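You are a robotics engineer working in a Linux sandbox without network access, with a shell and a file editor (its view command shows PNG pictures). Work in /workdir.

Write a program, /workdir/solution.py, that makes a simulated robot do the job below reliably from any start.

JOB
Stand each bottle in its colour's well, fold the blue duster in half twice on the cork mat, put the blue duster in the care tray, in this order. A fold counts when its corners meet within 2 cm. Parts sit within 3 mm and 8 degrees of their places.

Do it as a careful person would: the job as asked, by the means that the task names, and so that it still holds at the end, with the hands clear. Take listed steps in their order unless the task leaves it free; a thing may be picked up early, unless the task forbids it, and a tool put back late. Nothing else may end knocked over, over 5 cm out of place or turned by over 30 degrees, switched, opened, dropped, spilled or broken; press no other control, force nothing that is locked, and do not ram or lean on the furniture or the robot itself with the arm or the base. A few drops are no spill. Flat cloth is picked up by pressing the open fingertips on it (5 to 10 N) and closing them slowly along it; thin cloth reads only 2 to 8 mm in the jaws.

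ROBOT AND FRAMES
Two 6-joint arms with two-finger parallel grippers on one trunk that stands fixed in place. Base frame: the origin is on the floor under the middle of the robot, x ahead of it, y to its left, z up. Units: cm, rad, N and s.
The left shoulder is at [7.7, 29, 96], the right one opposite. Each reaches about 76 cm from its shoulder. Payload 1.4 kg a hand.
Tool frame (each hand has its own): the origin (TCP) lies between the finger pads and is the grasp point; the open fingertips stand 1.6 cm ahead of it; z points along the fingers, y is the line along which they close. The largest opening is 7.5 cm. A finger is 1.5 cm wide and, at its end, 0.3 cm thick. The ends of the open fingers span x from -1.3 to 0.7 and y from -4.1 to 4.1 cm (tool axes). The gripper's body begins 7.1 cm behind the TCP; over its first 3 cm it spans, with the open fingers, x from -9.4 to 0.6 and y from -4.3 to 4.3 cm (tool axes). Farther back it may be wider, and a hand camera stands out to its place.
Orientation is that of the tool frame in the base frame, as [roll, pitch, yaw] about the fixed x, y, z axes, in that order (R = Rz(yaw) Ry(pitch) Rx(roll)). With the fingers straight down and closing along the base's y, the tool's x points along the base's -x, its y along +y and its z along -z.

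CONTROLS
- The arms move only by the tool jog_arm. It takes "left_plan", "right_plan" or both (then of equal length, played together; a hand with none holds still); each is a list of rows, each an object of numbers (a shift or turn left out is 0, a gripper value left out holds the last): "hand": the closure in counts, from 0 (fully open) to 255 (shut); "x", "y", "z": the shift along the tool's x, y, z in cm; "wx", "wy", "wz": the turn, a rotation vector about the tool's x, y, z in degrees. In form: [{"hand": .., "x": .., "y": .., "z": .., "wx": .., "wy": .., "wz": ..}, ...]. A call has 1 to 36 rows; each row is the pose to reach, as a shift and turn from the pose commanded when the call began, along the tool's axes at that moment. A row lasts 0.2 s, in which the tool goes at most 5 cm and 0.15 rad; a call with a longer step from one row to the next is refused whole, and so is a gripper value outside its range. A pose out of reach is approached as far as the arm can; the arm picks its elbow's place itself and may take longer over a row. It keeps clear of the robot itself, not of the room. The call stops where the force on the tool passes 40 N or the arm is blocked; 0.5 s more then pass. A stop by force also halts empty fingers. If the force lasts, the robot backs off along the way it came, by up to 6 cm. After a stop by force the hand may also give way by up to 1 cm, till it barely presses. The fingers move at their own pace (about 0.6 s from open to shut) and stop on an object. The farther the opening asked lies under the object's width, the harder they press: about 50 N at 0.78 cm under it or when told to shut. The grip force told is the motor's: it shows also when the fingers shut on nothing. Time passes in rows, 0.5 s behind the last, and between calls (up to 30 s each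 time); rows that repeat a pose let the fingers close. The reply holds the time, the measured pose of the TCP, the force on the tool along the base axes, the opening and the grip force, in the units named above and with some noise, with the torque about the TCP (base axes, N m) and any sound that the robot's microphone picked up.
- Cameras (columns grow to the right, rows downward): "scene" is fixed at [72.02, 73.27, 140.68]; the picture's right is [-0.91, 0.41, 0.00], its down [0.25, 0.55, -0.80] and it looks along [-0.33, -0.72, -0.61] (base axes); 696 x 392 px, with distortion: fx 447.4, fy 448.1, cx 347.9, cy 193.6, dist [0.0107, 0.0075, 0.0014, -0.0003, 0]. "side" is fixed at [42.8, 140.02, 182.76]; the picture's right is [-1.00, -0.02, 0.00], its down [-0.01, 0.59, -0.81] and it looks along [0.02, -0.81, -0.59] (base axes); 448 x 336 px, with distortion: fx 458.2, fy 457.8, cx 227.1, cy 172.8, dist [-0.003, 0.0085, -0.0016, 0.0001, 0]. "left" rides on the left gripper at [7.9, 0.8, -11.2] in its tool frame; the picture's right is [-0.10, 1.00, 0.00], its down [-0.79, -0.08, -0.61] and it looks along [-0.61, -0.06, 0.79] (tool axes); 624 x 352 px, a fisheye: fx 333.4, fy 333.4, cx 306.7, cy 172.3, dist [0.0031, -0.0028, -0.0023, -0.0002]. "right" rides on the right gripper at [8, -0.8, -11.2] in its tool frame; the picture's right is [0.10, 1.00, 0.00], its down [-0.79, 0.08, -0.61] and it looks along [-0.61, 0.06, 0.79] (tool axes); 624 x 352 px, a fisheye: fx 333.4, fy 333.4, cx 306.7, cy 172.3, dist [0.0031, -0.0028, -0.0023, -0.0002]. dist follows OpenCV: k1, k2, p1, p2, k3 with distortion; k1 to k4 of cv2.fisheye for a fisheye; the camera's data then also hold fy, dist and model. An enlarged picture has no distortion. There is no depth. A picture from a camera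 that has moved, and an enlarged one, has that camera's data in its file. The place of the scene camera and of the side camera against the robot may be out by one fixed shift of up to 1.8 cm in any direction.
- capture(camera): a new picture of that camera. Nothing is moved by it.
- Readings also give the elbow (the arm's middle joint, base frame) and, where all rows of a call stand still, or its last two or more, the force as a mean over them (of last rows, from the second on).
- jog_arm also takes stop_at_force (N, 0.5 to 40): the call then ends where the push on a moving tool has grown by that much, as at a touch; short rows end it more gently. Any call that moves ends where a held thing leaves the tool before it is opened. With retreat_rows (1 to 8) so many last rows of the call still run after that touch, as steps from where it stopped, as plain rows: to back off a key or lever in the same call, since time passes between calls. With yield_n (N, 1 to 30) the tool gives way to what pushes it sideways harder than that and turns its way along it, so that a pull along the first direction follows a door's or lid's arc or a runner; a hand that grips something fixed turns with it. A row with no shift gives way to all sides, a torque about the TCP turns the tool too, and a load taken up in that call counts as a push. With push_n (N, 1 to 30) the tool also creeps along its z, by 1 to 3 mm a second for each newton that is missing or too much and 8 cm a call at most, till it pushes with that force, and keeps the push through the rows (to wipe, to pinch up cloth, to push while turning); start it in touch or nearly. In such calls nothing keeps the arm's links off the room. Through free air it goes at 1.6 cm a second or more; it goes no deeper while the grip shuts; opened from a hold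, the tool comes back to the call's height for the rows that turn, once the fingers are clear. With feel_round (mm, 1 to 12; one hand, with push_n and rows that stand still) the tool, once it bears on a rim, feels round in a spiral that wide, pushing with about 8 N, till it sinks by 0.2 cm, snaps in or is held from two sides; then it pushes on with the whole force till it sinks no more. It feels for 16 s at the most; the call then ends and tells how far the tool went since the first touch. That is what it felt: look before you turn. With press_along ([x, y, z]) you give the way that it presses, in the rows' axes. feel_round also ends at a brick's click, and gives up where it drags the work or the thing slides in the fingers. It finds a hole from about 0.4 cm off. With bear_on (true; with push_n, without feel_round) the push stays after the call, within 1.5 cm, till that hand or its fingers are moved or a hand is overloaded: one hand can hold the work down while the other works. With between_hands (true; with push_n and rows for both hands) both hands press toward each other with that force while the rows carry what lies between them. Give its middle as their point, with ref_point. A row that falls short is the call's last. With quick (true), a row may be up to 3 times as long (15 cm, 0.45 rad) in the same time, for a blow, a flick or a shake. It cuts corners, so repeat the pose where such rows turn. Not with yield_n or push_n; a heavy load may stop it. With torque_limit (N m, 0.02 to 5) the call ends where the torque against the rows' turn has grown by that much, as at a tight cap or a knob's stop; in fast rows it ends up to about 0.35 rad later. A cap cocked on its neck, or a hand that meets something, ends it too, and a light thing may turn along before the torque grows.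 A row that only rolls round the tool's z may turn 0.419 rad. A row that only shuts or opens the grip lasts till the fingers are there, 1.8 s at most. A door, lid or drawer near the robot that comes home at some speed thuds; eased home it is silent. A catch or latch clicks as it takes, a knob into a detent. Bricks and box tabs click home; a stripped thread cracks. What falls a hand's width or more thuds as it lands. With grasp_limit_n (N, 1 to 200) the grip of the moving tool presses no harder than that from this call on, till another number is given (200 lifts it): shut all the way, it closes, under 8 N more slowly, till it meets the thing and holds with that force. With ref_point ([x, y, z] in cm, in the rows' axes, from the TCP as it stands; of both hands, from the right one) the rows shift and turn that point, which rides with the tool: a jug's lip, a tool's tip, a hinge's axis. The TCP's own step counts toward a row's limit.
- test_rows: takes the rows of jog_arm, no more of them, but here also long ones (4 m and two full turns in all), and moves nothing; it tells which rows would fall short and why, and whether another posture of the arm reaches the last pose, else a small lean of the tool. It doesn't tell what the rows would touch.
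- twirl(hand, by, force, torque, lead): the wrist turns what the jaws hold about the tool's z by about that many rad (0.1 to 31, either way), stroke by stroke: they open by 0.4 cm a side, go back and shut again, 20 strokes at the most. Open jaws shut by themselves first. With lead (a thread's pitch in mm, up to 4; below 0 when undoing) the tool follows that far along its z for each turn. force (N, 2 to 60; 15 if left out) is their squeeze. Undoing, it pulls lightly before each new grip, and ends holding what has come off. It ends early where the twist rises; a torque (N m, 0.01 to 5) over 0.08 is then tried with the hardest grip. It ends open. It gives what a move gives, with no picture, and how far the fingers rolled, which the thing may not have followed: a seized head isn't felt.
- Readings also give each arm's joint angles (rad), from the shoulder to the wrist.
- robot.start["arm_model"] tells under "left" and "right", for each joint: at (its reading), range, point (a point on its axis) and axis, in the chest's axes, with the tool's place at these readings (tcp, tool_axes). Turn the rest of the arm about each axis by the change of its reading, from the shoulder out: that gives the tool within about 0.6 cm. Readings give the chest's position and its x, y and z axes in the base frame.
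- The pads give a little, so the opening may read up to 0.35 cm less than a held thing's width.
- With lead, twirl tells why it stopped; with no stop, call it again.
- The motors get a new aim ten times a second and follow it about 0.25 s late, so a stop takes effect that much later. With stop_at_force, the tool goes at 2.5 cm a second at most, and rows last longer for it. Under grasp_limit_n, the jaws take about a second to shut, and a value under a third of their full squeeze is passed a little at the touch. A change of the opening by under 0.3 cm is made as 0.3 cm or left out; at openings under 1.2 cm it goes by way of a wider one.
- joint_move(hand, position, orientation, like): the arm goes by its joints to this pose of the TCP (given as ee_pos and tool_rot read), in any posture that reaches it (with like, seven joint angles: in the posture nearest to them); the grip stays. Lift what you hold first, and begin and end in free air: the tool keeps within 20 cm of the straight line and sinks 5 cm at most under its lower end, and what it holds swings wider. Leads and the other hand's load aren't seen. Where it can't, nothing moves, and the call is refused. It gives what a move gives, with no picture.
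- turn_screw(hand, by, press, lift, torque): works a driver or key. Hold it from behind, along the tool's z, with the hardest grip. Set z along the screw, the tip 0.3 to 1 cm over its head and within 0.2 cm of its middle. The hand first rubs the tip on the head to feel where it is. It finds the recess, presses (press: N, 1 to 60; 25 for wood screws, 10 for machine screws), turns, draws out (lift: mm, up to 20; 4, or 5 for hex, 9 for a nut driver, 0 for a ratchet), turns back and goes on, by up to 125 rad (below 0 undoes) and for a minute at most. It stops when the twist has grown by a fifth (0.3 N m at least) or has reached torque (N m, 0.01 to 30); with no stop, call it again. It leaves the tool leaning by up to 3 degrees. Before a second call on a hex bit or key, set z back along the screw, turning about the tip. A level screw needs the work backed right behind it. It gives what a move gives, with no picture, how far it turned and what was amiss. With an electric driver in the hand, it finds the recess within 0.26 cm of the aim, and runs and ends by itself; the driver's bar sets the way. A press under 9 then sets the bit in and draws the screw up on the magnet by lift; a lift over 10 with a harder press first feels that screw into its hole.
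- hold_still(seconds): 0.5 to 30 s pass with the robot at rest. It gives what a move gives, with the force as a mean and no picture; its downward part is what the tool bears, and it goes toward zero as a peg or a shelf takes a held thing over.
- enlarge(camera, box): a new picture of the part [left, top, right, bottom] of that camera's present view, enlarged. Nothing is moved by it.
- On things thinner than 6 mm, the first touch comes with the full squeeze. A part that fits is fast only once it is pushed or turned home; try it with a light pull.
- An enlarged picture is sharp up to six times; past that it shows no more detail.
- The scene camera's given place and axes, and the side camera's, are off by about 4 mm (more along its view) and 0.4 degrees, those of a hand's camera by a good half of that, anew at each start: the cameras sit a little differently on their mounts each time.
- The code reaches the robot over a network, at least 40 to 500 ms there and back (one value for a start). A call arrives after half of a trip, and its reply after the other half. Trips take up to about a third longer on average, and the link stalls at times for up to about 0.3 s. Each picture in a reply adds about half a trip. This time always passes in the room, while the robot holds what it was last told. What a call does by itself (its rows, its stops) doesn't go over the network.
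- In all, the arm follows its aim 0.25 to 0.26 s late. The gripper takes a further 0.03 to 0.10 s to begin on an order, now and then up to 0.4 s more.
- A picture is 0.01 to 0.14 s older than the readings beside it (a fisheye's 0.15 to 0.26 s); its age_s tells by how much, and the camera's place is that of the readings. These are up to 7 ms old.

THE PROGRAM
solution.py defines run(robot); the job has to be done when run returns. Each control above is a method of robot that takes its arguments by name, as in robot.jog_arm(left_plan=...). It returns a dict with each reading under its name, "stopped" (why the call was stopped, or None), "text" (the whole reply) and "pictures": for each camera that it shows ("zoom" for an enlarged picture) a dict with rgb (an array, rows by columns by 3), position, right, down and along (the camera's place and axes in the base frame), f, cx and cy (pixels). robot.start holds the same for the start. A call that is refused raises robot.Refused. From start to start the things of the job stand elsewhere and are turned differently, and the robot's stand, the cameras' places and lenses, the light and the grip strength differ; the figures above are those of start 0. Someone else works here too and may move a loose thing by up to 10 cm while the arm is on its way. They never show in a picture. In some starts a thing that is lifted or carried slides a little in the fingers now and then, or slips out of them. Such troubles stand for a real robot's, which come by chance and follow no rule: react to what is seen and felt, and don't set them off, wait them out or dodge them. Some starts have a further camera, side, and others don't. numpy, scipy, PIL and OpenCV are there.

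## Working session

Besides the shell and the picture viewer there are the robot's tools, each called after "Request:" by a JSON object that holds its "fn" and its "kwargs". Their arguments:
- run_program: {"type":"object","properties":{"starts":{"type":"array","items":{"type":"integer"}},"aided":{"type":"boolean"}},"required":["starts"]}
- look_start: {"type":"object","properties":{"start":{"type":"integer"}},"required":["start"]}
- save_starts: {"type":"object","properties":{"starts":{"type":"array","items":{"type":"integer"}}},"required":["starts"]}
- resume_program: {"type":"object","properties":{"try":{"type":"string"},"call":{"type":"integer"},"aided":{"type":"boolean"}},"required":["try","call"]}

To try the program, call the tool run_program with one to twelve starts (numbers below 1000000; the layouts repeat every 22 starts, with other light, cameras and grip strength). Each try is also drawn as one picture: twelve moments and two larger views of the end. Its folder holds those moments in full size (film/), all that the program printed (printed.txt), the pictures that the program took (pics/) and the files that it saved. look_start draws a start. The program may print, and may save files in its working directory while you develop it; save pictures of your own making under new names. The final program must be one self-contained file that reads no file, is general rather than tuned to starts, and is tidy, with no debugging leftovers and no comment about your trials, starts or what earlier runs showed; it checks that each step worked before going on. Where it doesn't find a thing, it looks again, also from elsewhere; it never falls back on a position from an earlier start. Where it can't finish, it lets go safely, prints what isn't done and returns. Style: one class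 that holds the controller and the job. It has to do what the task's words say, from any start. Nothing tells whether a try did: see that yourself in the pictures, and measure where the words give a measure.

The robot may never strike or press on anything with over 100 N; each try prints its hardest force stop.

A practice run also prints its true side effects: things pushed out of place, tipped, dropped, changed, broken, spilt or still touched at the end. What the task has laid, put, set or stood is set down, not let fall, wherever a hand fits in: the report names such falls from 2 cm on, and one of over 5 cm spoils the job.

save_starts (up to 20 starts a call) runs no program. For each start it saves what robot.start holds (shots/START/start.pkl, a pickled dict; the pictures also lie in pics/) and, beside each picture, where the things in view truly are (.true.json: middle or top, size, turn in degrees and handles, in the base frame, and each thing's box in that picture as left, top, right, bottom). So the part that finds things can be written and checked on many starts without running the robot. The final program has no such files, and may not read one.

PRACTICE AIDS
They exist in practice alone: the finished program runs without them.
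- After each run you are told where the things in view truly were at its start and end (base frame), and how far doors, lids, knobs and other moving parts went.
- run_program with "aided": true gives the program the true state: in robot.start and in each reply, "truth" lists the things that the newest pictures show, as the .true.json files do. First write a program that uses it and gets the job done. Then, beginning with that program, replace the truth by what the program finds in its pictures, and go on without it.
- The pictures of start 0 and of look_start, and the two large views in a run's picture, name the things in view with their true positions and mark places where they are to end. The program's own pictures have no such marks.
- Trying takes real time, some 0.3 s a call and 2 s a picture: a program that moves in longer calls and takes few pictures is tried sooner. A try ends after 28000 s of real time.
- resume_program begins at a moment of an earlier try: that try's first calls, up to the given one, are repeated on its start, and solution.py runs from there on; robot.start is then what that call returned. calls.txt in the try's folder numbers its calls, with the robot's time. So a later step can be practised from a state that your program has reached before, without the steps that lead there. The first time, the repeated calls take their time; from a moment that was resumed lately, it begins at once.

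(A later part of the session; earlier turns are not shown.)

```bash
cd /workdir; grep -H "END ok" runs/091_start*/log.txt runs/094_start*/log.txt | cut -c1-80; for s in 220 224 225 229; do echo "== $s"; grep -E "HUNG|PINCH|BOX|STOP" runs/094_start$s/log.txt | sed 's/.*STOP/STOP/' | cut -c1-120; done
```

```text
runs/091_start154/log.txt:END ok 577.80 1465.75
runs/091_start155/log.txt:    try: f(); job.note('END ok',job.robot.t,time.time(
runs/091_start156/log.txt:    try: f(); job.note('END ok',job.robot.t,time.time(
runs/091_start157/log.txt:END ok 554.70 1476.46
runs/091_start158/log.txt:    try: f(); job.note('END ok',job.robot.t,time.time(
runs/091_start159/log.txt:    try: f(); job.note('END ok',job.robot.t,time.time(
runs/091_start160/log.txt:    try: f(); job.note('END ok',job.robot.t,time.time(
runs/091_start161/log.txt:    try: f(); job.note('END ok',job.robot.t,time.time(
runs/091_start162/log.txt:    try: f(); job.note('END ok',job.robot.t,time.time(
runs/091_start163/log.txt:    try: f(); job.note('END ok',job.robot.t,time.time(
runs/091_start164/log.txt:    try: f(); job.note('END ok',job.robot.t,time.time(
runs/091_start175/log.txt:    try: f(); job.note('END ok',job.robot.t,time.time(
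runs/094_start220/log.txt:    try: f(); job.note('END ok',job.robot.t,time.time(
runs/094_start221/log.txt:END ok 409.20 1632.50
runs/094_start222/log.txt:END ok 370.40 1473.20
runs/094_start223/log.txt:END ok 388.70 1526.52
runs/094_start224/log.txt:    try: f(); job.note('END ok',job.robot.t,time.time(
runs/094_start225/log.txt:    try: f(); job.note('END ok',job.robot.t,time.time(
runs/094_start226/log.txt:    try: f(); job.note('END ok',job.robot.t,time.time(
runs/094_start227/log.txt:    try: f(); job.note('END ok',job.robot.t,time.time(
runs/094_start228/log.txt:END ok 380.50 1558.99
runs/094_start229/log.txt:    try: f(); job.note('END ok',job.robot.t,time.time(
runs/094_start230/log.txt:    try: f(); job.note('END ok',job.robot.t,time.time(
runs/094_start231/log.txt:END ok 443.30 1651.73
== 220
BOX 0 None None [ 0.22 -8.42] 3.01 [ 8.77 17.6 ] 0.78 [2.4  2.51 0.42 0.3 ]
PINCH True right w0.17
PINCH True left w0.41
HUNG span 37.2 left w0.41 corner1 d1.1 right w0.17 corner3 d1.0
BOX 0 left None [-9.13 -6.18] 0.00 [13.59 27.98] 0.75 [1.83 1.55 3.81 3.67]
PINCH False right w0.0
STOP stopped in row 3 (right hand): the held thing left the tool; the commanded pose is now the measured one
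PINCH False right w0.0
BOX 0 None None [-9.51 -5.71] -5.15 [13.39 29.2 ] 0.81 [-0.14  1.72  4.92  3.54]
PINCH True right w0.17
PINCH False left w0.0
HUNG span 0.0 right w0.17 corner3 d1.1
BOX 0 right None [-19.84 -24.64] 30.85 [26.2 13.5] 0.80 [ 4.08 -0.93  0.36  4.28]
PINCH False left w0.0
PINCH True left w0.2
HUNG span 37.6 left w0.2 corner1 d6.8 right w0.17 corner3 d1.4
BOX 0 left None [ -7.71 -10.29] 24.02 [19.69 24.17] 0.78 [-0.81 -0.81  8.11  4.04]
PINCH False right w0.0
PINCH True right w0.19
STOP stopped in row 4 (right hand): the force on the tool changed by as much as was asked; the commanded pose now lies o
HUNG span 26.3 left w0.2 corner1 d6.8 right w0.19 corner0 d0.8
BOX 0 None None [-16.55 -19.85] 11.67 [25.41 28.95] 0.94 [ 1.75  0.96  3.06 -0.54]
PINCH True right w0.19
PINCH True left w0.24
STOP stopped in row 4 (right hand): the force on the tool changed by as much as was asked; the commanded pose now lies o
HUNG span 28.3 left w0.24 corner1 d6.8 right w0.19 corner0 d2.6
== 224
BOX 0 None None [  2.98 -11.22] 19.77 [ 8.26 19.52] 0.92 [-0.17  0.91  1.7   0.76]
PINCH False left w0.0
BOX 0 None None [  3.04 -11.65] 24.72 [ 8.64 20.19] 0.91 [0.29 1.06 1.2  1.21]
PINCH True left w0.32
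HUNG span 0.0 left w0.32 corner1 d4.0
BOX 0 left None [-13.88 -12.73] -12.53 [13.75 14.15] 0.92 [1.22 2.64 0.99 0.09]
PINCH True right w0.26
STOP stopped in row 5 (right hand): the force on the tool changed by as much as was asked; the commanded pose now lies o
HUNG span 30.4 left w0.32 corner1 d3.8 right w0.26 corner3 d2.3
BOX 0 right None [-12.21  -9.94] -36.25 [21.6  24.97] 0.74 [ 9.51 -0.91  0.53  0.14]
PINCH True left w0.19
STOP stopped in row 3 (right hand): the force on the tool changed by as much as was asked; the commanded pose now lies o
HUNG span 20.5 left w0.19 corner2 d0.9 right w0.26 corner3 d2.6
BOX 0 left None [-16.19 -25.37] 7.72 [25.67 28.41] 0.94 [1.32 4.56 0.76 0.3 ]
BOX 0 None None [-16.09 -25.54] 8.13 [28.65 28.79] 0.93 [0.16 6.48 0.86 0.7 ]
PINCH True left w0.19
HUNG span 0.0 left w0.19 corner1 d0.3
BOX 0 left None [-15.93 -16.33] 18.44 [19.91 14.34] 0.86 [2.39 3.16 3.34 1.07]
PINCH False right w0.0
PINCH True right w0.35
STOP stopped in row 5 (right hand): the force on the tool changed by as much as was asked; the commanded pose now lies o
HUNG span 30.8 left w0.19 corner1 d0.3 right w0.35 corner3 d8.2
BOX 0 right None [-17.3  -24.43] -2.71 [17.95 31.54] 0.82 [-0.67  0.33  3.74  6.22]
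PINCH True left w0.22
STOP stopped in row 4 (right hand): the force on the tool changed by as much as was asked; the commanded pose now lies o
HUNG span 29.1 left w0.22 corner2 d1.6 right w0.35 corner3 d8.6
== 225
BOX 0 None None [  1.77 -11.02] 2.86 [ 8.09 19.05] 0.90 [ 2.54  2.02 -0.48  0.12]
PINCH True right w0.3
PINCH False left w3.8
HUNG span 0.0 right w0.3 corner3 d8.4
BOX 0 right None [-15.1  -16.69] 14.04 [22.29  9.85] 0.87 [ 3.48 -0.06  0.08  0.45]
PINCH True left w0.23
STOP stopped in row 5 (left hand): the force on the tool changed by as much as was asked; the commanded pose now lies on
HUNG span 31.2 left w0.23 corner1 d0.9 right w0.3 corner3 d8.4
BOX 0 left None [ -8.83 -20.19] 33.41 [21.34 23.59] 0.83 [-0.04  5.31  0.19  2.07]
PINCH False right w3.45
PINCH False right w4.05
BOX 0 None None [ -6.23 -19.59] 41.76 [24.21 24.31] 0.80 [-1.02  8.73  0.11  1.12]
PINCH True right w0.25
PINCH True left w0.37
HUNG span 37.6 left w0.39 corner1 d1.5 right w0.28 corner3 d4.5
BOX 0 left None [-11.84 -11.87] 7.42 [17.82 32.65] 0.67 [-2.43 -0.5   9.75  5.9 ]
PINCH False right w0.0
PINCH False right w0.0
BOX 0 None None [-16.77  -0.98] -32.25 [21.69 24.33] 0.71 [11.25  1.17 -1.18  0.47]
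PINCH False right w3.75
PINCH True left w0.28
HUNG span 0.0 left w0.28 corner1 d1.1
BOX 0 left None [-21.31 -11.79] -40.18 [16.07 18.33] 0.82 [-0.27  6.33  1.84  1.35]
PINCH True right w0.18
HUNG span 37.9 left w0.28 corner1 d1.5 right w0.18 corner3 d5.4
== 229
BOX 0 None None [  2.16 -16.31] 11.48 [ 7.04 20.87] 0.87 [0.84 1.84 0.58 0.11]
PINCH True right w0.17
PINCH True left w0.46
STOP stopped in row 5 (right hand): the force on the tool changed by as much as was asked; the commanded pose now lies o
HUNG span 29.5 left w0.46 corner1 d1.7 right w0.17 corner3 d1.7
BOX 0 left None [  6.78 -17.49] 41.88 [20.44 24.52] 0.70 [-0.99 11.36  0.73 -1.1 ]
PINCH False right w0.0
PINCH True right w0.19
STOP stopped in row 3 (right hand): the force on the tool changed by as much as was asked; the commanded pose now lies o
HUNG span 18.4 left w0.46 corner1 d1.7 right w0.19 corner0 d0.3
BOX 0 right None [ -2.8  -23.69] 42.02 [24.84 15.13] 0.70 [-0.41  7.16 -0.92  6.15]
PINCH True left w0.23
STOP stopped in row 3 (right hand): the force on the tool changed by as much as was asked; the commanded pose now lies o
HUNG span 21.5 left w0.23 corner3 d2.8 right w0.19 corner0 d0.3
BOX 0 left None [ -5.54 -22.42] 39.52 [25.09 15.47] 0.81 [-0.98  4.5  -0.39  7.05]
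PINCH True right w0.23
HUNG span 38.0 left w0.23 corner3 d2.9 right w0.23 corner1 d3.9
BOX 0 right None [-10.58 -24.06] 5.27 [12.9  27.71] 0.82 [ 0.94 -0.85  2.29  3.27]
PINCH False left w0.0
PINCH False left w0.06
BOX 0 None None [-10.95 -27.12] 2.91 [12.56 30.52] 0.81 [ 1.05 -1.28  1.53  5.67]
STOP stopped in row 4 (right hand): the force on the tool passed its limit at 40 N (the readings are from after the stop
PINCH True right w0.46
PINCH True left w0.17
STOP stopped in row 5 (right hand): the force on the tool changed by as much as was asked; the commanded pose now lies o
HUNG span 31.5 left w0.19 corner3 d0.9 right w0.46 corner1 d8.8
BOX 0 left None [-12.18 -22.59] 2.90 [15.08 31.05] 0.72 [-0.48 -0.43  6.52  6.34]
PINCH True right w0.17
STOP stopped in row 4 (right hand): the force on the tool changed by as much as was asked; the commanded pose now lies o
HUNG span 26.8 left w0.17 corner3 d0.9 right w0.15 corner0 d1.3
```

```bash
cd /workdir; cat src/00_head.py; sed -n '/def make_map/,$p' src/20_outline.py
```

```text
"""Stand three bottles in their wells, fold the duster twice on the cork mat, put it in the tray.

Lengths are in cm and angles in rad unless a name says otherwise. All places are in a world
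frame that is tied to the cork mat: its edges locate the fixed cameras and calibrate both arms.
"""
import itertools
import time
from types import SimpleNamespace

import cv2
import numpy as np
from scipy import ndimage
from scipy.optimize import least_squares
from scipy.spatial.transform import Rotation

HANDS = ("left", "right")
SIDES = {"left": 1, "right": -1}
UP = np.array([0.0, 0.0, 1.0])
AHEAD = np.array([1.0, 0.0])
DOWN = np.diag([-1.0, 1.0, -1.0])
SQUARE = np.array([[-0.5, -0.5], [0.5, -0.5], [0.5, 0.5], [-0.5, 0.5]])

# The gripper.
FULL_OPENING = 7.5
FINGERTIP = np.array([0.2, 0.0, 1.6])
STEADYING_TIME = 0.35  # s: a hand camera's picture is older than the readings
# Balls (x, y, z, radius in tool axes) that hold the hand behind its fingers, camera included.
HAND_BALLS = np.array([
    [-2, -2.2, -8.6, 2.7], [-2, 2.2, -8.6, 2.7], [-7, -2.2, -8.6, 2.7], [-7, 2.2, -8.6, 2.7],
    [-4.4, 0, -12.5, 3.8], [-4.4, 0, -17, 4.2], [-9, 0, -17, 3.8],
    [1.5, 0, -12, 1.1], [3.5, 0, -12, 1.1], [5.5, 0, -12, 1.1], [8.2, 0, -11.7, 2.0]])
# The same for one finger, with y counted from its pad.
FINGER_BALLS = np.array([[0, 0.2, 0.9, 0.7], [-0.8, 0.4, -1, 1.1], [-1.8, 0.7, -3.2, 1.6],
                         [-2.5, 1.0, -5.6, 2.1], [-6, 1.0, -5.8, 2.0]])

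# Balls at the corners by which the arms meet each other: in the axes of the tool, of the wrist's
# last and first link, and of the forearm.
TOOL_CORNERS = np.array([[-0.8, 3.6, 0.5, 0.5], [0, 5.3, -2.5, 0.5], [-1.4, 6.4, -8.8, 0.1],
                         [-5.1, 7.0, -6.2, 0.4], [-9.6, 5.8, -6.3, 0.5], [-9.2, 1.9, -9.9, 0.3],
                         [0, 1.4, -9.4, 0.4]])
ARM_CORNERS = (
    np.r_[TOOL_CORNERS, TOOL_CORNERS * [1, -1, 1, 1],
          [[-4.4, 0, -11.4, 1.7], [-4.7, 0, -15.9, 3], [1.4, 0, -12.3, 0.6], [5, 0, -12.8, 0.4],
           [9, 0, -12.2, 0.9]]],
    np.array([[-1.2, 0, -1.4, 2.9]]),
    np.array([[-7.1, 0, 0.5, 3.1], [-6.8, 0, -2.3, 3], [1.2, 0, -1.4, 2.5]]),
    np.array([[0.2, 0, 0.6, 4.8], [-0.4, 0, -3.5, 3.8], [-0.4, 0, -8.7, 2.5], [-0.9, 0, -13.8, 2.7],
              [0, 0, -19.7, 4], [0, 2.2, -24, 5], [0, -2.2, -24, 5]]))

# How far out from a shoulder and how far up a hand camera meets the shelf and the arm's column.
SHELF_CORNER, COLUMN_CORNER = (12.0, -7.0), (8.0, 9.0)

HANDS_APART = 2.5
SPARE_MARGINS = np.array([0.1] * 6 + [0.15, 0.2, 0.2])
WRIST_GIVE = 0.001  # rad for each N cm on the wrist's pitch joint

# Sizes of the things of the job.
MAT_SIDE, MAT_THICKNESS = 42.0, 0.3
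COLOURS = ("red", "yellow", "green")
BOTTLE_RADIUS, BOTTLE_HEIGHT, LABEL_SPAN = 1.78, 10.8, (2.5, 7.5)
CAP_RADIUS, CAP_SPAN, CAP_MIDDLE = 1.04, (8.95, 10.75), 9.85
RING_RADII = 2.07, 2.8
TRAY_SIZE, TRAY_HEIGHT, TRAY_FLOOR = np.array([29.6, 23.6]), 3.0, 0.6
BED_SIDE, WELLS_FROM_TRAY_MIDDLE, WELLS_FROM_TRAY_BED = 22.0, 11.6, 14.6

# How a bottle is handled: height of the grip on it, opening of the fingers, their force in N,
# the hand's distance for a last look, and the lift that clears the tray's rim.
BOTTLE_GRASP_HEIGHT, BOTTLE_OPENING, BOTTLE_GRIP, STAND_OFF, CARRY_HEIGHT = 5.8, 6.0, 40, 8.5, 4.0
FLATTEST_HOLD, LONGEST_SLIDE, SWING_HEIGHT = 0.8, 1.5, 13.0

# The duster's side, the cells of its map, and the push in N for a pinch.
DUSTER_SIDE, HALF_SIDE, SIZE_TOLERANCE, MAP_STEP = 29.7, 14.7, 1.2, 0.2
PINCH_FORCE = 7
TWO_LAYERS = 0.27

# Ways of the fingertips that draw the hanging duster out: distances ahead and heights.
DRAW_BY_EDGE = (-6, 27), (2, 21.5), (14, 10), (21, 4.5), (25, 3)
DRAW_BY_DIAGONAL = (-5, 21), (3, 16), (12, 7), (18, 3)
DRAW_BACK = (31.5, 33), (31.5, 28.5), (24.5, 21.5), (13.5, 10.5), (6, 4.5), (1.5, 2.6)
DRAW_BY_CORNER = (-3, 35), (6, 30), (18, 19), (25, 10)

# Spread of an arm's errors: joint offsets, sag of three joints, base shift, base turn,
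# shift and turn of the hand camera on its mount.
ARM_SPREAD = np.r_[[0.035] * 6, [0.01] * 3, [2.0] * 3, [0.015] * 3, [0.2] * 3, [0.005] * 3]
CAMERA_SPREAD = np.r_[[1.0] * 3, [0.007] * 3]


class Unfinished(Exception):
    """A step of the job could not be done."""


def make_map(grid, mask, unseen, views):
    """The duster seen from above: its area, outline and the corners of that outline."""
    depth = MAP_STEP * ndimage.gaussian_filter(
        ndimage.distance_transform_edt(mask) - ndimage.distance_transform_edt(~mask), 1)

    def depth_at(points):
        cells = np.moveaxis((points - grid[0, 0])[..., ::-1] / MAP_STEP, -1, 0)
        return ndimage.map_coordinates(depth, cells.reshape(2, -1), order=1,
                                       mode="nearest").reshape(cells.shape[1:])

    contour = max(cv2.findContours(mask.astype(np.uint8), cv2.RETR_EXTERNAL,
                                   cv2.CHAIN_APPROX_NONE)[0], key=len)
    outline = grid[0, 0] + MAP_STEP * contour[::-1, 0]
    ahead, behind = (np.roll(outline, steps, 0) - outline for steps in (-11, 11))
    angles = np.arctan2((across(ahead) * behind).sum(1), (ahead * behind).sum(1)) % (2 * np.pi)
    angles = ndimage.gaussian_filter1d(angles, 1.5, mode="wrap")
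    sharpest = angles == ndimage.minimum_filter1d(angles, 21, mode="wrap")
    hidden = unseen & (abs(depth + 0.7) < 0.25)
    cut_off = ndimage.uniform_filter(1.0 * hidden, 15)[contour[::-1, 0, 1], contour[::-1, 0, 0]] > 0.06
    return SimpleNamespace(
        grid=grid, mask=mask, views=views, depth_at=depth_at, outline=outline, angles=angles,
        tips=np.flatnonzero(sharpest & (angles < 2.6) & ~cut_off), middle=grid[mask].mean(0),
        area=mask.sum() * MAP_STEP ** 2, hidden=hidden.sum() * MAP_STEP ** 2 / 0.5)


def scoop(rim, inward, bite, width, facing=None, step=0.0, end=0.0, sight=5):
    """A pinch at the rim: one finger holds the cloth down, the other comes from the bare mat.

    For several layers that one is kept lower by `step`. With an `end` wider than `width` it
    strokes outward instead."""
    return SimpleNamespace(anchor=rim + bite * inward, inward=inward, width=width, end=end, facing=facing,
                           slide=1.0, step=step, push=PINCH_FORCE - (step > 0), sight=sight)


def ridge(place, along, width, end=0.0):
    """A pinch inside the outline: both fingers slide, and push up a ridge between them.

    With an `end` wider than `width` they pull it flat instead."""
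    return SimpleNamespace(anchor=place, inward=across(along), width=width, end=end, facing=bearing(along),
                           slide=0.0, step=0.0, push=PINCH_FORCE, sight=17)


def spot_at_tip(duster, tip, bite):
    """A pinch along the middle of a tip of the outline."""
    point = duster.outline[tip]
    inward = unit(duster.grid[duster.mask & (norm(duster.grid - point) < 5)].mean(0) - point)
    return scoop(point, inward, bite, bite + 1.2)


def tips_by(duster, cost):
    """The tips of the outline, in the order of a cost of their places and of their bluntness."""
    costs = cost(duster.outline[duster.tips]) + 4 * np.maximum(duster.angles[duster.tips] - 1.8, 0)
    return [tip for tip_cost, tip in sorted(zip(costs, duster.tips)) if tip_cost < costs.min() + 6]


def box_of(duster):
    """The rectangle round the duster: its sides' ways and lengths, how well it is filled, and a
    function that gives its points by their shares of the way ahead and to the left."""
    angle = wrap(np.radians(cv2.minAreaRect(duster.outline.astype(np.float32))[2]), np.pi / 2)
    ways = np.array([direction(angle), across(direction(angle))])
    low, high = np.percentile(duster.outline @ ways.T, [8, 92], axis=0)
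    return SimpleNamespace(ahead=ways[0], left=ways[1], size=high - low,
                           filled=duster.area / np.prod(high - low),
                           at=lambda *shares: (low + shares * (high - low)) @ ways)


def shortfall(duster, box, shares):
    """How far the outline stays behind a corner of its box, and the way in from that corner."""
    inward = unit(np.array([box.ahead, box.left]).T @ (0.5 - np.array(shares)))
    return ((duster.outline - box.at(*shares)) @ inward).min(), inward


def folds_shown(box):
    """How many neat folds in half a box round the duster tells of, or None."""
    for folds, size in ((0, [DUSTER_SIDE - 0.2] * 2), (1, [HALF_SIDE, DUSTER_SIDE]), (2, [HALF_SIDE] * 2)):
        if box.filled > 0.955 and (abs(box.size - size) < SIZE_TOLERANCE).all():
            return folds
    return None
```

```bash
cd /workdir; wc src/*.py; cat dev/build.sh; cat src/30_ctl.py
```

```text
   91   695  4247 src/00_head.py
  383  2278 17173 src/10_geom.py
   80   502  4366 src/20_outline.py
  404  2310 21335 src/30_ctl.py
  357  2337 20501 src/40_bottles.py
  198  1406 11895 src/50_duster.py
  280  1938 16863 src/60_fold.py
 1793 11466 96380 total
cd /workdir; cat src/*.py > dev/job.py
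class CareKitJob:
    """The controller of both arms and the job that they do."""

    def __init__(self, robot):
        self.robot = robot
        self.state = robot.start
        chest = np.array(self.state["chest position"])
        self.arms = {h: arm_geometry(self.state["arm_model"][h], chest) for h in HANDS}
        self.errors = {h: np.zeros(len(ARM_SPREAD)) for h in HANDS}
        self.edges_seen = {h: [] for h in HANDS}
        self.fixed = [name for name in robot.start["pictures"] if name not in HANDS]
        self.errors.update({name: np.zeros(6) for name in self.fixed})
        self.gains = {name: np.ones(3, np.float32) for name in self.errors}
        self.views = {name: self.make_view(name, picture)
                      for name, picture in robot.start["pictures"].items()}
        self.mounts = {h: (self.views[h].given[0] - self.reading(h)[0]) @ self.reading(h)[1] for h in HANDS}
        self.mat = self.mat_yaw = self.bench = self.duster_place = None
        self.bottles, self.wells, self.seated, self.tray = {}, {}, set(), None
        self.dropped, self.lying, self.grip, self.holds_corner = set(), {}, None, False
        self.nudges, self.strip_nudge = dict.fromkeys(HANDS, 0.0), 0.0

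    # ------------------------------------------------------------ cameras and calibration

    def make_view(self, name, picture):
        axes = np.array([picture[key] for key in ("right", "down", "along")], float).T
        view = SimpleNamespace(
            name=name, rgb=picture["rgb"] * self.gains[name],
            given=(np.array(picture["position"], float), Rotation.from_matrix(axes).as_matrix()),
            focal=np.array([picture["f"], picture.get("fy", picture["f"])]),
            centre=np.array([picture["cx"], picture["cy"]]),
            dist=np.array(picture.get("dist", np.zeros(5)), float),
            fisheye=picture.get("model") == "fisheye",
            tool=self.reading(name) if name in HANDS else None)
        return self.locate(view)

    def camera_pose(self, view, error):
        position, axes = view.given
        if view.tool is None:
            return position + error[:3], turn(error[3:]) @ axes
        real = true_pose(self.arms[view.name], error, *view.tool)
        mount = view.tool[1].T
        return (real[0] + real[1] @ (mount @ (position - view.tool[0]) + error[15:18]),
                real[1] @ turn(error[18:]) @ mount @ axes)

    def locate(self, view):
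        view.position, view.axes = self.camera_pose(view, self.errors[view.name])
        return view

    def mat_corners(self):
        return at_height(rectangle(self.mat, self.mat_yaw, MAT_SIDE), self.mat[2])

    def find_mat(self):
        """Search the fixed cameras' pictures for a cork square, then fit it and them exactly."""
        step, chest = 0.6, np.array(self.state["chest position"])
        grid = plane_grid(chest + [50, 0, 0], 66, step)
        cells = plane_grid(np.zeros(2), 0.62 * MAT_SIDE, step)
        best = -np.inf
        for z in chest[2] - np.arange(10, 36, 1.5):
            warm = sum(np.nan_to_num(np.clip(sample(
                warmth(self.views[name].rgb), project(self.views[name], at_height(grid, z))),
                0.02, 0.2) - 0.11) for name in self.fixed).astype(np.float32)
            for yaw in np.radians(np.arange(-12, 13, 3)):
                depth = MAT_SIDE / 2 - abs(cells @ turn(UP * yaw)[:2, :2]).max(-1)
                template = np.sign(depth) * (abs(depth) < 2.5)
                score = cv2.filter2D(warm, -1, template.astype(np.float32))
                if score.max() > best:
                    best = score.max()
                    self.mat = at_height(grid.reshape(-1, 2)[score.argmax()], z)
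                    self.mat_yaw = yaw
        for reach in (14, 6, 3):
            self.fit_mat(reach)
        self.bench, self.duster_place = self.mat[2] - MAT_THICKNESS, self.mat[:2]

    def balance(self, view):
        """Set a camera's colour gains so that the bench round the mat comes out mid grey."""
        corners = rectangle(self.mat, self.mat_yaw, MAT_SIDE + 4)
        band = np.linspace(corners, np.roll(corners, 1, 0), 40)
        values = np.nan_to_num(sample(view.rgb, project(view, at_height(band, self.bench))))
        values = values[(abs(warmth(values)) < 0.13) & (values.sum(-1) > 150)]
        if len(values) > 10:
            gain = (125 / np.median(values, 0)).astype(np.float32)
            self.gains[view.name] *= gain
            view.rgb *= gain

    def look(self, name):
        """A new picture. One from a hand is taken once the arm has stopped swinging, and also
        refines that arm's calibration."""
        for _ in range(5):
            time.sleep(STEADYING_TIME * (name in HANDS))
            view = self.make_view(name, self.robot.capture(camera=name)["pictures"][name])
            if name not in HANDS:
                break
            if norm(view.tool[0] + view.tool[1] @ self.mounts[name] - view.given[0]) < 0.15:
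                self.calibrate(view)
                break
            self.state = self.robot.hold_still(seconds=0.7)
        self.views[name] = view
        return view

    def look_closer(self, name, points):
        """An enlarged picture that holds these points, as far as the camera sees them."""
        size = self.views[name].rgb.shape[1::-1]
        pixels = project(self.views[name], points).reshape(-1, 2)
        low, high = np.clip([pixels.min(0), pixels.max(0)], 0, size)
        if (high - low).min() < 12:
            return self.look(name)
        reply = self.robot.enlarge(camera=name, box=[int(edge) for edge in (*low, *high)])
        return self.make_view(name, reply["pictures"]["zoom"])

    def fit_mat(self, reach):
        middle, yaw = self.mat, self.mat_yaw
        seen = {name: mat_edge_rays(self.views[name], self.mat_corners(), reach)
                for name in self.fixed}
        seen = {name: edges for name, edges in seen.items() if edges}
        if not seen:
            raise Unfinished("the cork mat was not found")

        def misfit(x):
            parts = [x[4:] / np.tile(CAMERA_SPREAD, len(seen))]
            for error, (name, (rays, ends)) in zip(x[4:].reshape(-1, 6), seen.items()):
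                moved = (ends - middle) @ turn(UP * x[3]).T + middle + x[:3]
                miss = edge_misfit(*self.camera_pose(self.views[name], error), rays, moved)
                parts.append(np.arcsinh(miss / 0.5))
            return np.concatenate(parts)

        start = np.concatenate([np.zeros(4)] + [self.errors[name] for name in seen])
        x = least_squares(misfit, start, x_scale="jac").x
        self.mat, self.mat_yaw = middle + x[:3], yaw + x[3]
        for error, name in zip(x[4:].reshape(-1, 6), seen):
            self.errors[name] = error
            self.locate(self.views[name])

    def calibrate(self, view):
        """Refine an arm's errors by the mat's edges in one more picture of its camera."""
        hand, seen = view.name, self.edges_seen[view.name]

        def misfit(x, pictures):
            error = x * ARM_SPREAD
            return np.concatenate([x] + [
                np.arcsinh(edge_misfit(*self.camera_pose(v, error), *edges)) * 3 / len(edges[0]) ** 0.5
                for v, edges in pictures])

        seen[:] = seen[:4] + seen[4:][-6:]
        for reach in (36, 12, 4) if not seen else (16, 5) if len(seen) < 4 else (6,):
            edges = mat_edge_rays(view, self.mat_corners(), reach)
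            if edges is None:
                return
            fit = least_squares(misfit, self.errors[hand] / ARM_SPREAD,
                                args=(seen + [(view, edges)],), max_nfev=12)
            self.errors[hand] = fit.x * ARM_SPREAD
            self.locate(view)
        seen.append((view, edges))

    # ------------------------------------------------------------ moving

    def reading(self, hand):
        return (np.array(self.state[hand + "_ee_pos"], float),
                Rotation.from_euler("xyz", self.state[hand + "_tool_rot"]).as_matrix())

    def pose(self, hand):
        return true_pose(self.arms[hand], self.errors[hand], *self.reading(hand))

    def opening(self, hand):
        return self.state[hand + "_gripper_width"]

    def jog(self, plans, **options):
        self.state = self.robot.jog_arm(**{h + "_plan": rows for h, rows in plans.items()}, **options)
        return self.state["stopped"] or ("out of reach" if "out of reach" in self.state["text"] else None)

    def move(self, paths, speed=4.0, opening=None, **options):
        """Lead hands in step along straight lines through world poses, `speed` cm a row; they
        start and stop at half of that, to swing less.

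        Returns why the robot stopped early, or None."""
        begin = {hand: self.reading(hand) for hand in paths}
        track = {hand: [begin[hand]] for hand in paths}
        stops = list(zip(*paths.values()))
        for goals in stops:
            legs = {}
            for hand, goal in zip(paths, goals):
                position, axes = read_pose(self.arms[hand], self.errors[hand], *goal)
                start = track[hand][-1]
                legs[hand] = start, position - start[0], turn_vector(start[1].T @ axes)
            count = int(max(max(norm(shift) / speed, norm(spin) / 0.14)
                            for _, shift, spin in legs.values())) + 1
            parts = np.unique([*range(1, count + 1), *[0.5] * (goals is stops[0]),
                               *[count - 0.5] * (goals is stops[-1])]) / count
            for hand, (start, shift, spin) in legs.items():
                track[hand] += [(start[0] + shift * part, start[1] @ turn(spin * part)) for part in parts]
        for first in range(0, len(track[hand]) - 1, 36):
            plans = {}
            for hand, poses in track.items():
                origin, axes = poses[first]
                plans[hand] = [make_row(axes.T @ (p - origin), turn_vector(axes.T @ r), opening)
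                               for p, r in poses[first + 1:first + 37]]
            if stopped := self.jog(plans, **options):
                return stopped
        return None

    def shift(self, hand, by, **options):
        position, axes = self.pose(hand)
        return self.move({hand: [(position + by, axes)]}, **options)

    def settle(self, goals, within=0.12):
        """Work off what the soft joints leave of the way to these poses."""
        for _ in range(4):
            off = {hand: [goal] for hand, goal in goals.items()
                   if norm(self.pose(hand)[0] - goal[0]) > within}
            if not off or self.move(off):
                return

    def set_fingers(self, hands, opening, **options):
        return self.jog({hand: [make_row(opening=opening)] for hand in hands}, **options)

    def margins(self, hand, pose):
        """How far a world pose stays from the arm's limits and its camera from the robot's body."""
        arm, error = self.arms[hand], self.errors[hand]
        real = true_pose(arm, error, *pose)
        position, axes = 2 * pose[0] - real[0], pose[1] @ real[1].T @ pose[1]
        camera = position + axes @ HAND_BALLS[-1, :3] - arm.base
        shelf = max(camera[0] - SHELF_CORNER[0], camera[2] - SHELF_CORNER[1])
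        column = max(norm(camera[:2]) - COLUMN_CORNER[0], camera[2] - COLUMN_CORNER[1])
        return np.append(inverse(arm, position, axes)[1], [shelf / 8, column / 8])

    def margin(self, hand, pose):
        return self.margins(hand, pose).min()

    def outward(self, hand, point):
        return bearing(point[:2] - self.arms[hand].base[:2])

    def reachable(self, hand, position, tilt=0.3, roll=0.0, heading=None):
        """The pose at this place whose lean is nearest to `tilt` and well within reach."""
        heading = self.outward(hand, position) if heading is None else heading
        poses = [(np.asarray(position, float), tool_axes(heading, lean, roll))
                 for lean in sorted(np.arange(0, 1.7, 0.06), key=lambda lean: abs(lean - tilt))]
        return max(poses, key=lambda pose: min(self.margin(hand, pose), 0.14))

    def body(self, hand, pose, opening):
        """Centres and radii of balls that hold the fingers, the hand and the forearm."""
        finger = FINGER_BALLS + [0, opening / 2, 0, 0]
        balls = np.r_[finger, finger * [1, -1, 1, 1], HAND_BALLS]
        arm = self.arms[hand]
        points = forward(arm, inverse(arm, *pose)[0])[2]
        return (np.r_[pose[0] + balls[:, :3] @ pose[1].T, np.linspace(points[3], points[2], 5)],
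                np.r_[balls[:, 3], [4.5] * 5])

    def ground(self, place):
        """The point under a place on the tray's floor, the mat or the bench."""
        if abs((place[:2] - self.mat[:2]) @ turn(UP * self.mat_yaw)[:2, :2]).max() < MAT_SIDE / 2:
            return at_height(place, self.mat[2])
        local = abs((place[:2] - self.tray.middle) @ turn(UP * self.tray.yaw)[:2, :2])
        return at_height(place, self.bench + TRAY_FLOOR * (local < TRAY_SIZE / 2).all())

    def past_rim(self, places):
        """How far places are inside the tray's bed (above 0) or outside the tray (below 0)."""
        axes = turn(UP * self.tray.yaw)[:2, :2]
        inside = BED_SIDE / 2 - abs((places[..., :2] - self.tray.bed) @ axes).max(-1)
        outside = abs((places[..., :2] - self.tray.middle) @ axes) - TRAY_SIZE / 2
        return np.maximum(inside, 0) - norm(np.maximum(outside, 0))

    def clearance(self, centres, radii, ignore=None):
        """Least gap between balls and the bench, the tray and the bottles."""
        gaps = [centres[:, 2] - self.bench]
        if self.tray is not None:
            past = self.past_rim(centres)
            gaps += [np.hypot(past, np.maximum(gaps[0] - TRAY_HEIGHT, 0)), gaps[0] - TRAY_FLOOR * (past > 0)]
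        for colour, foot in self.bottles.items():
            if colour != ignore:
                aside, above = norm(centres[:, :2] - foot[:2]), centres[:, 2] - foot[2]
                for radius, top in ((BOTTLE_RADIUS, CAP_SPAN[0]), (CAP_RADIUS, CAP_SPAN[1])):
                    gaps.append(norm(np.maximum(np.c_[aside - radius, above - top], 0)))
        return (np.min(gaps, 0) - radii).min()

    def gaps(self, poses):
        """Gaps between the arms at these poses; a hand without one stays where it is."""
        return gaps_between(*(arm_corners(self.arms[hand], *(poses.get(hand) or self.pose(hand)))
                              for hand in HANDS))

    def stances_for(self, places, wishes, start=None, level=()):
        """Stances near to those wished that put hands' fingertips at each of these sets of points,
        within reach and clear of each other and the room, and what they lack of that.

        A hand without a point stays where it is. A `level` one has both fingertips equally high."""
        hands = list(places[0])
        still = {hand: self.pose(hand) for hand in HANDS if hand not in hands}

        def misfit(x):
            stances, soft, hard = dict(zip(hands, x.reshape(-1, 3))), [], []
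            for hand, stance in stances.items():
                soft += [*(stance - wishes[hand]) * [1, 1, 1 + (hand in level)],
                         20 * (hand in level) * stance_axes(stance)[2, 1]]
            for tips in places:
                poses = {hand: self.tip_pose(tips[hand], stances[hand]) for hand in hands}
                for hand, (position, axes) in poses.items():
                    hard += [*(25 * (SPARE_MARGINS - self.margins(hand, (position, axes)))),
                             1.2 - self.clearance(position + HAND_BALLS[:, :3] @ axes.T, HAND_BALLS[:, 3])]
                hard += list(HANDS_APART - self.gaps(poses | still))
            return np.r_[soft, np.maximum(hard, 0)]

        def descend(x):
            fit = least_squares(lambda change: misfit(x + change), 0 * x, x_scale=0.3, ftol=1e-3, max_nfev=30)
            return fit.cost, x + fit.x, fit.fun

        guesses = [[start[hand]] if start else
                   [wishes[hand] + np.r_[lean * direction(self.outward(hand, tip)), 0] for lean in (0, 0.7)]
                   for hand, tip in places[0].items()]
        _, best, misfits = min((descend(np.concatenate(guess)) for guess in itertools.product(*guesses)),
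                               key=lambda fit: fit[0])
        return dict(zip(hands, best.reshape(-1, 3))), misfits[4 * len(hands):].max()

    @staticmethod
    def tip_pose(tip, stance):
        axes = stance_axes(stance)
        return tip - axes @ FINGERTIP, axes

    def tip(self, hand):
        position, axes = self.pose(hand)
        return position + axes @ FINGERTIP

    def stance(self, hand):
        position, axes = self.pose(hand)
        stance, outward = stance_of(axes), self.outward(hand, position)
        return np.r_[stance[:2], outward + wrap(stance[2] - outward)]

    def lead(self, ways, wishes=None, speed=3.5, **options):
        """Lead fingertips in step along straight lines through points, while the hands turn
        evenly into the stances wished."""
        if not ways:
            return None
        first = {hand: self.stance(hand) for hand in ways}
        wishes = wishes or {hand: upright(stance[2]) for hand, stance in first.items()}
        points = np.array([[self.tip(hand), *way] for hand, way in ways.items()])
        turns = max(norm(wishes[hand] - first[hand]) for hand in ways)
        lengths = norm(np.diff(points, axis=1)).max(0) + 0.01
        counts = (lengths * max(1 / 7, turns / lengths.sum() / 0.5)).astype(int) + 1
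        steps = np.concatenate([np.linspace(points[:, k], points[:, k + 1], count + 1)[1:]
                                for k, count in enumerate(counts)])
        stances, paths = first, {hand: [] for hand in ways}
        changes = {hand: (wishes[hand] - first[hand]) / len(steps) for hand in ways}
        for k, step in enumerate(steps, 1):
            tips = dict(zip(ways, step))
            stances = self.stances_for([tips], {hand: first[hand] + k * changes[hand] for hand in ways},
                                       {hand: stances[hand] + changes[hand] * UP for hand in ways})[0]
            for hand in ways:
                paths[hand].append(self.tip_pose(tips[hand], stances[hand]))
        return self.move(paths, speed=speed, **options)

    def joint_path(self, hand, goal, paces):
        """Poses along a turn of all joints, arched upward as far as the way needs. With `paces`
        under 1 the arm swings and the wrist rolls early, over 1 late."""
        def room(pose):
            return min(self.clearance(*self.body(hand, pose, 5)), 3 + 8 * self.margins(hand, pose)[-2:].min())

        arm, start = self.arms[hand], self.pose(hand)
        first, last = inverse(arm, *start)[0], inverse(arm, *goal)[0]
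        parts = np.linspace(0, 1, 13)[1:-1]
        enough, paths = min(3.0, room(start), room(goal)) - 0.3, []
        for lift in (0, 0.12, 0.25, 0.4, 0.55):
            joints = first + parts[:, None] ** np.r_[paces[0], [1] * 4, paces[1]] * (last - first)
            joints[:, 1] -= lift * np.sin(np.pi * parts) ** 0.5
            path = [forward(arm, angles)[:2] for angles in joints]
            paths.append((min(map(room, path)), path))
            if paths[-1][0] > enough:
                break
        return max(paths, key=lambda option: option[0])[1] + [goal]

    def travel(self, goals, opening=None):
        """Move hands through free air to these poses, past each other."""
        options = []
        for paces in itertools.product((1, 3, 0.4), (1, 0.3, 3)):
            paths = {hand: self.joint_path(hand, goal, paces) for hand, goal in goals.items()}
            gaps = [self.gaps(dict(zip(paths, poses))).min() for poses in zip(*paths.values())]
            options.append((min(gaps), paces, paths))
            if min(gaps) > min(HANDS_APART, gaps[0], gaps[-1]) - 0.3:
                break
        _, paces, paths = max(options, key=lambda option: option[0])
        length = max(norm(self.pose(h)[0] - goal[0]) + 30 * norm(turn_vector(self.pose(h)[1].T @ goal[1]))
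                     for h, goal in goals.items())
        every = 2 if length > 60 or paces != (1, 1) else 3 if length > 20 else 6
        return self.move({hand: path[every - 1::every] for hand, path in paths.items()},
                         speed=4.8, opening=opening)

    def lookout(self, hand, heading, out=22.0, height=23.0):
        """A pose near the shoulder from which the hand's camera overlooks the bench."""
        place = self.arms[hand].base[:2] + out * direction(heading)
        return self.reachable(hand, at_height(place, self.bench + height), 0.0)

    def get_bearings(self):
        """Find the mat and calibrate the cameras and the arms by it."""
        self.find_mat()
        for hand in HANDS:
            self.calibrate(self.views[hand])
        for view in self.views.values():
            self.balance(view)
        toward = {hand: self.outward(hand, self.mat) for hand in HANDS}
        for left, right in (((toward["left"] - 0.2, 33, 17), (toward["right"] - 0.25, 36, 21)),
                            ((toward["left"] + 0.3, 22, 23), (toward["right"] - 0.5, 22, 23))):
            self.travel({"left": self.lookout("left", *left), "right": self.lookout("right", *right)})
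            for hand in HANDS:
                self.look(hand)

    def note(self, *values):
        pass
```

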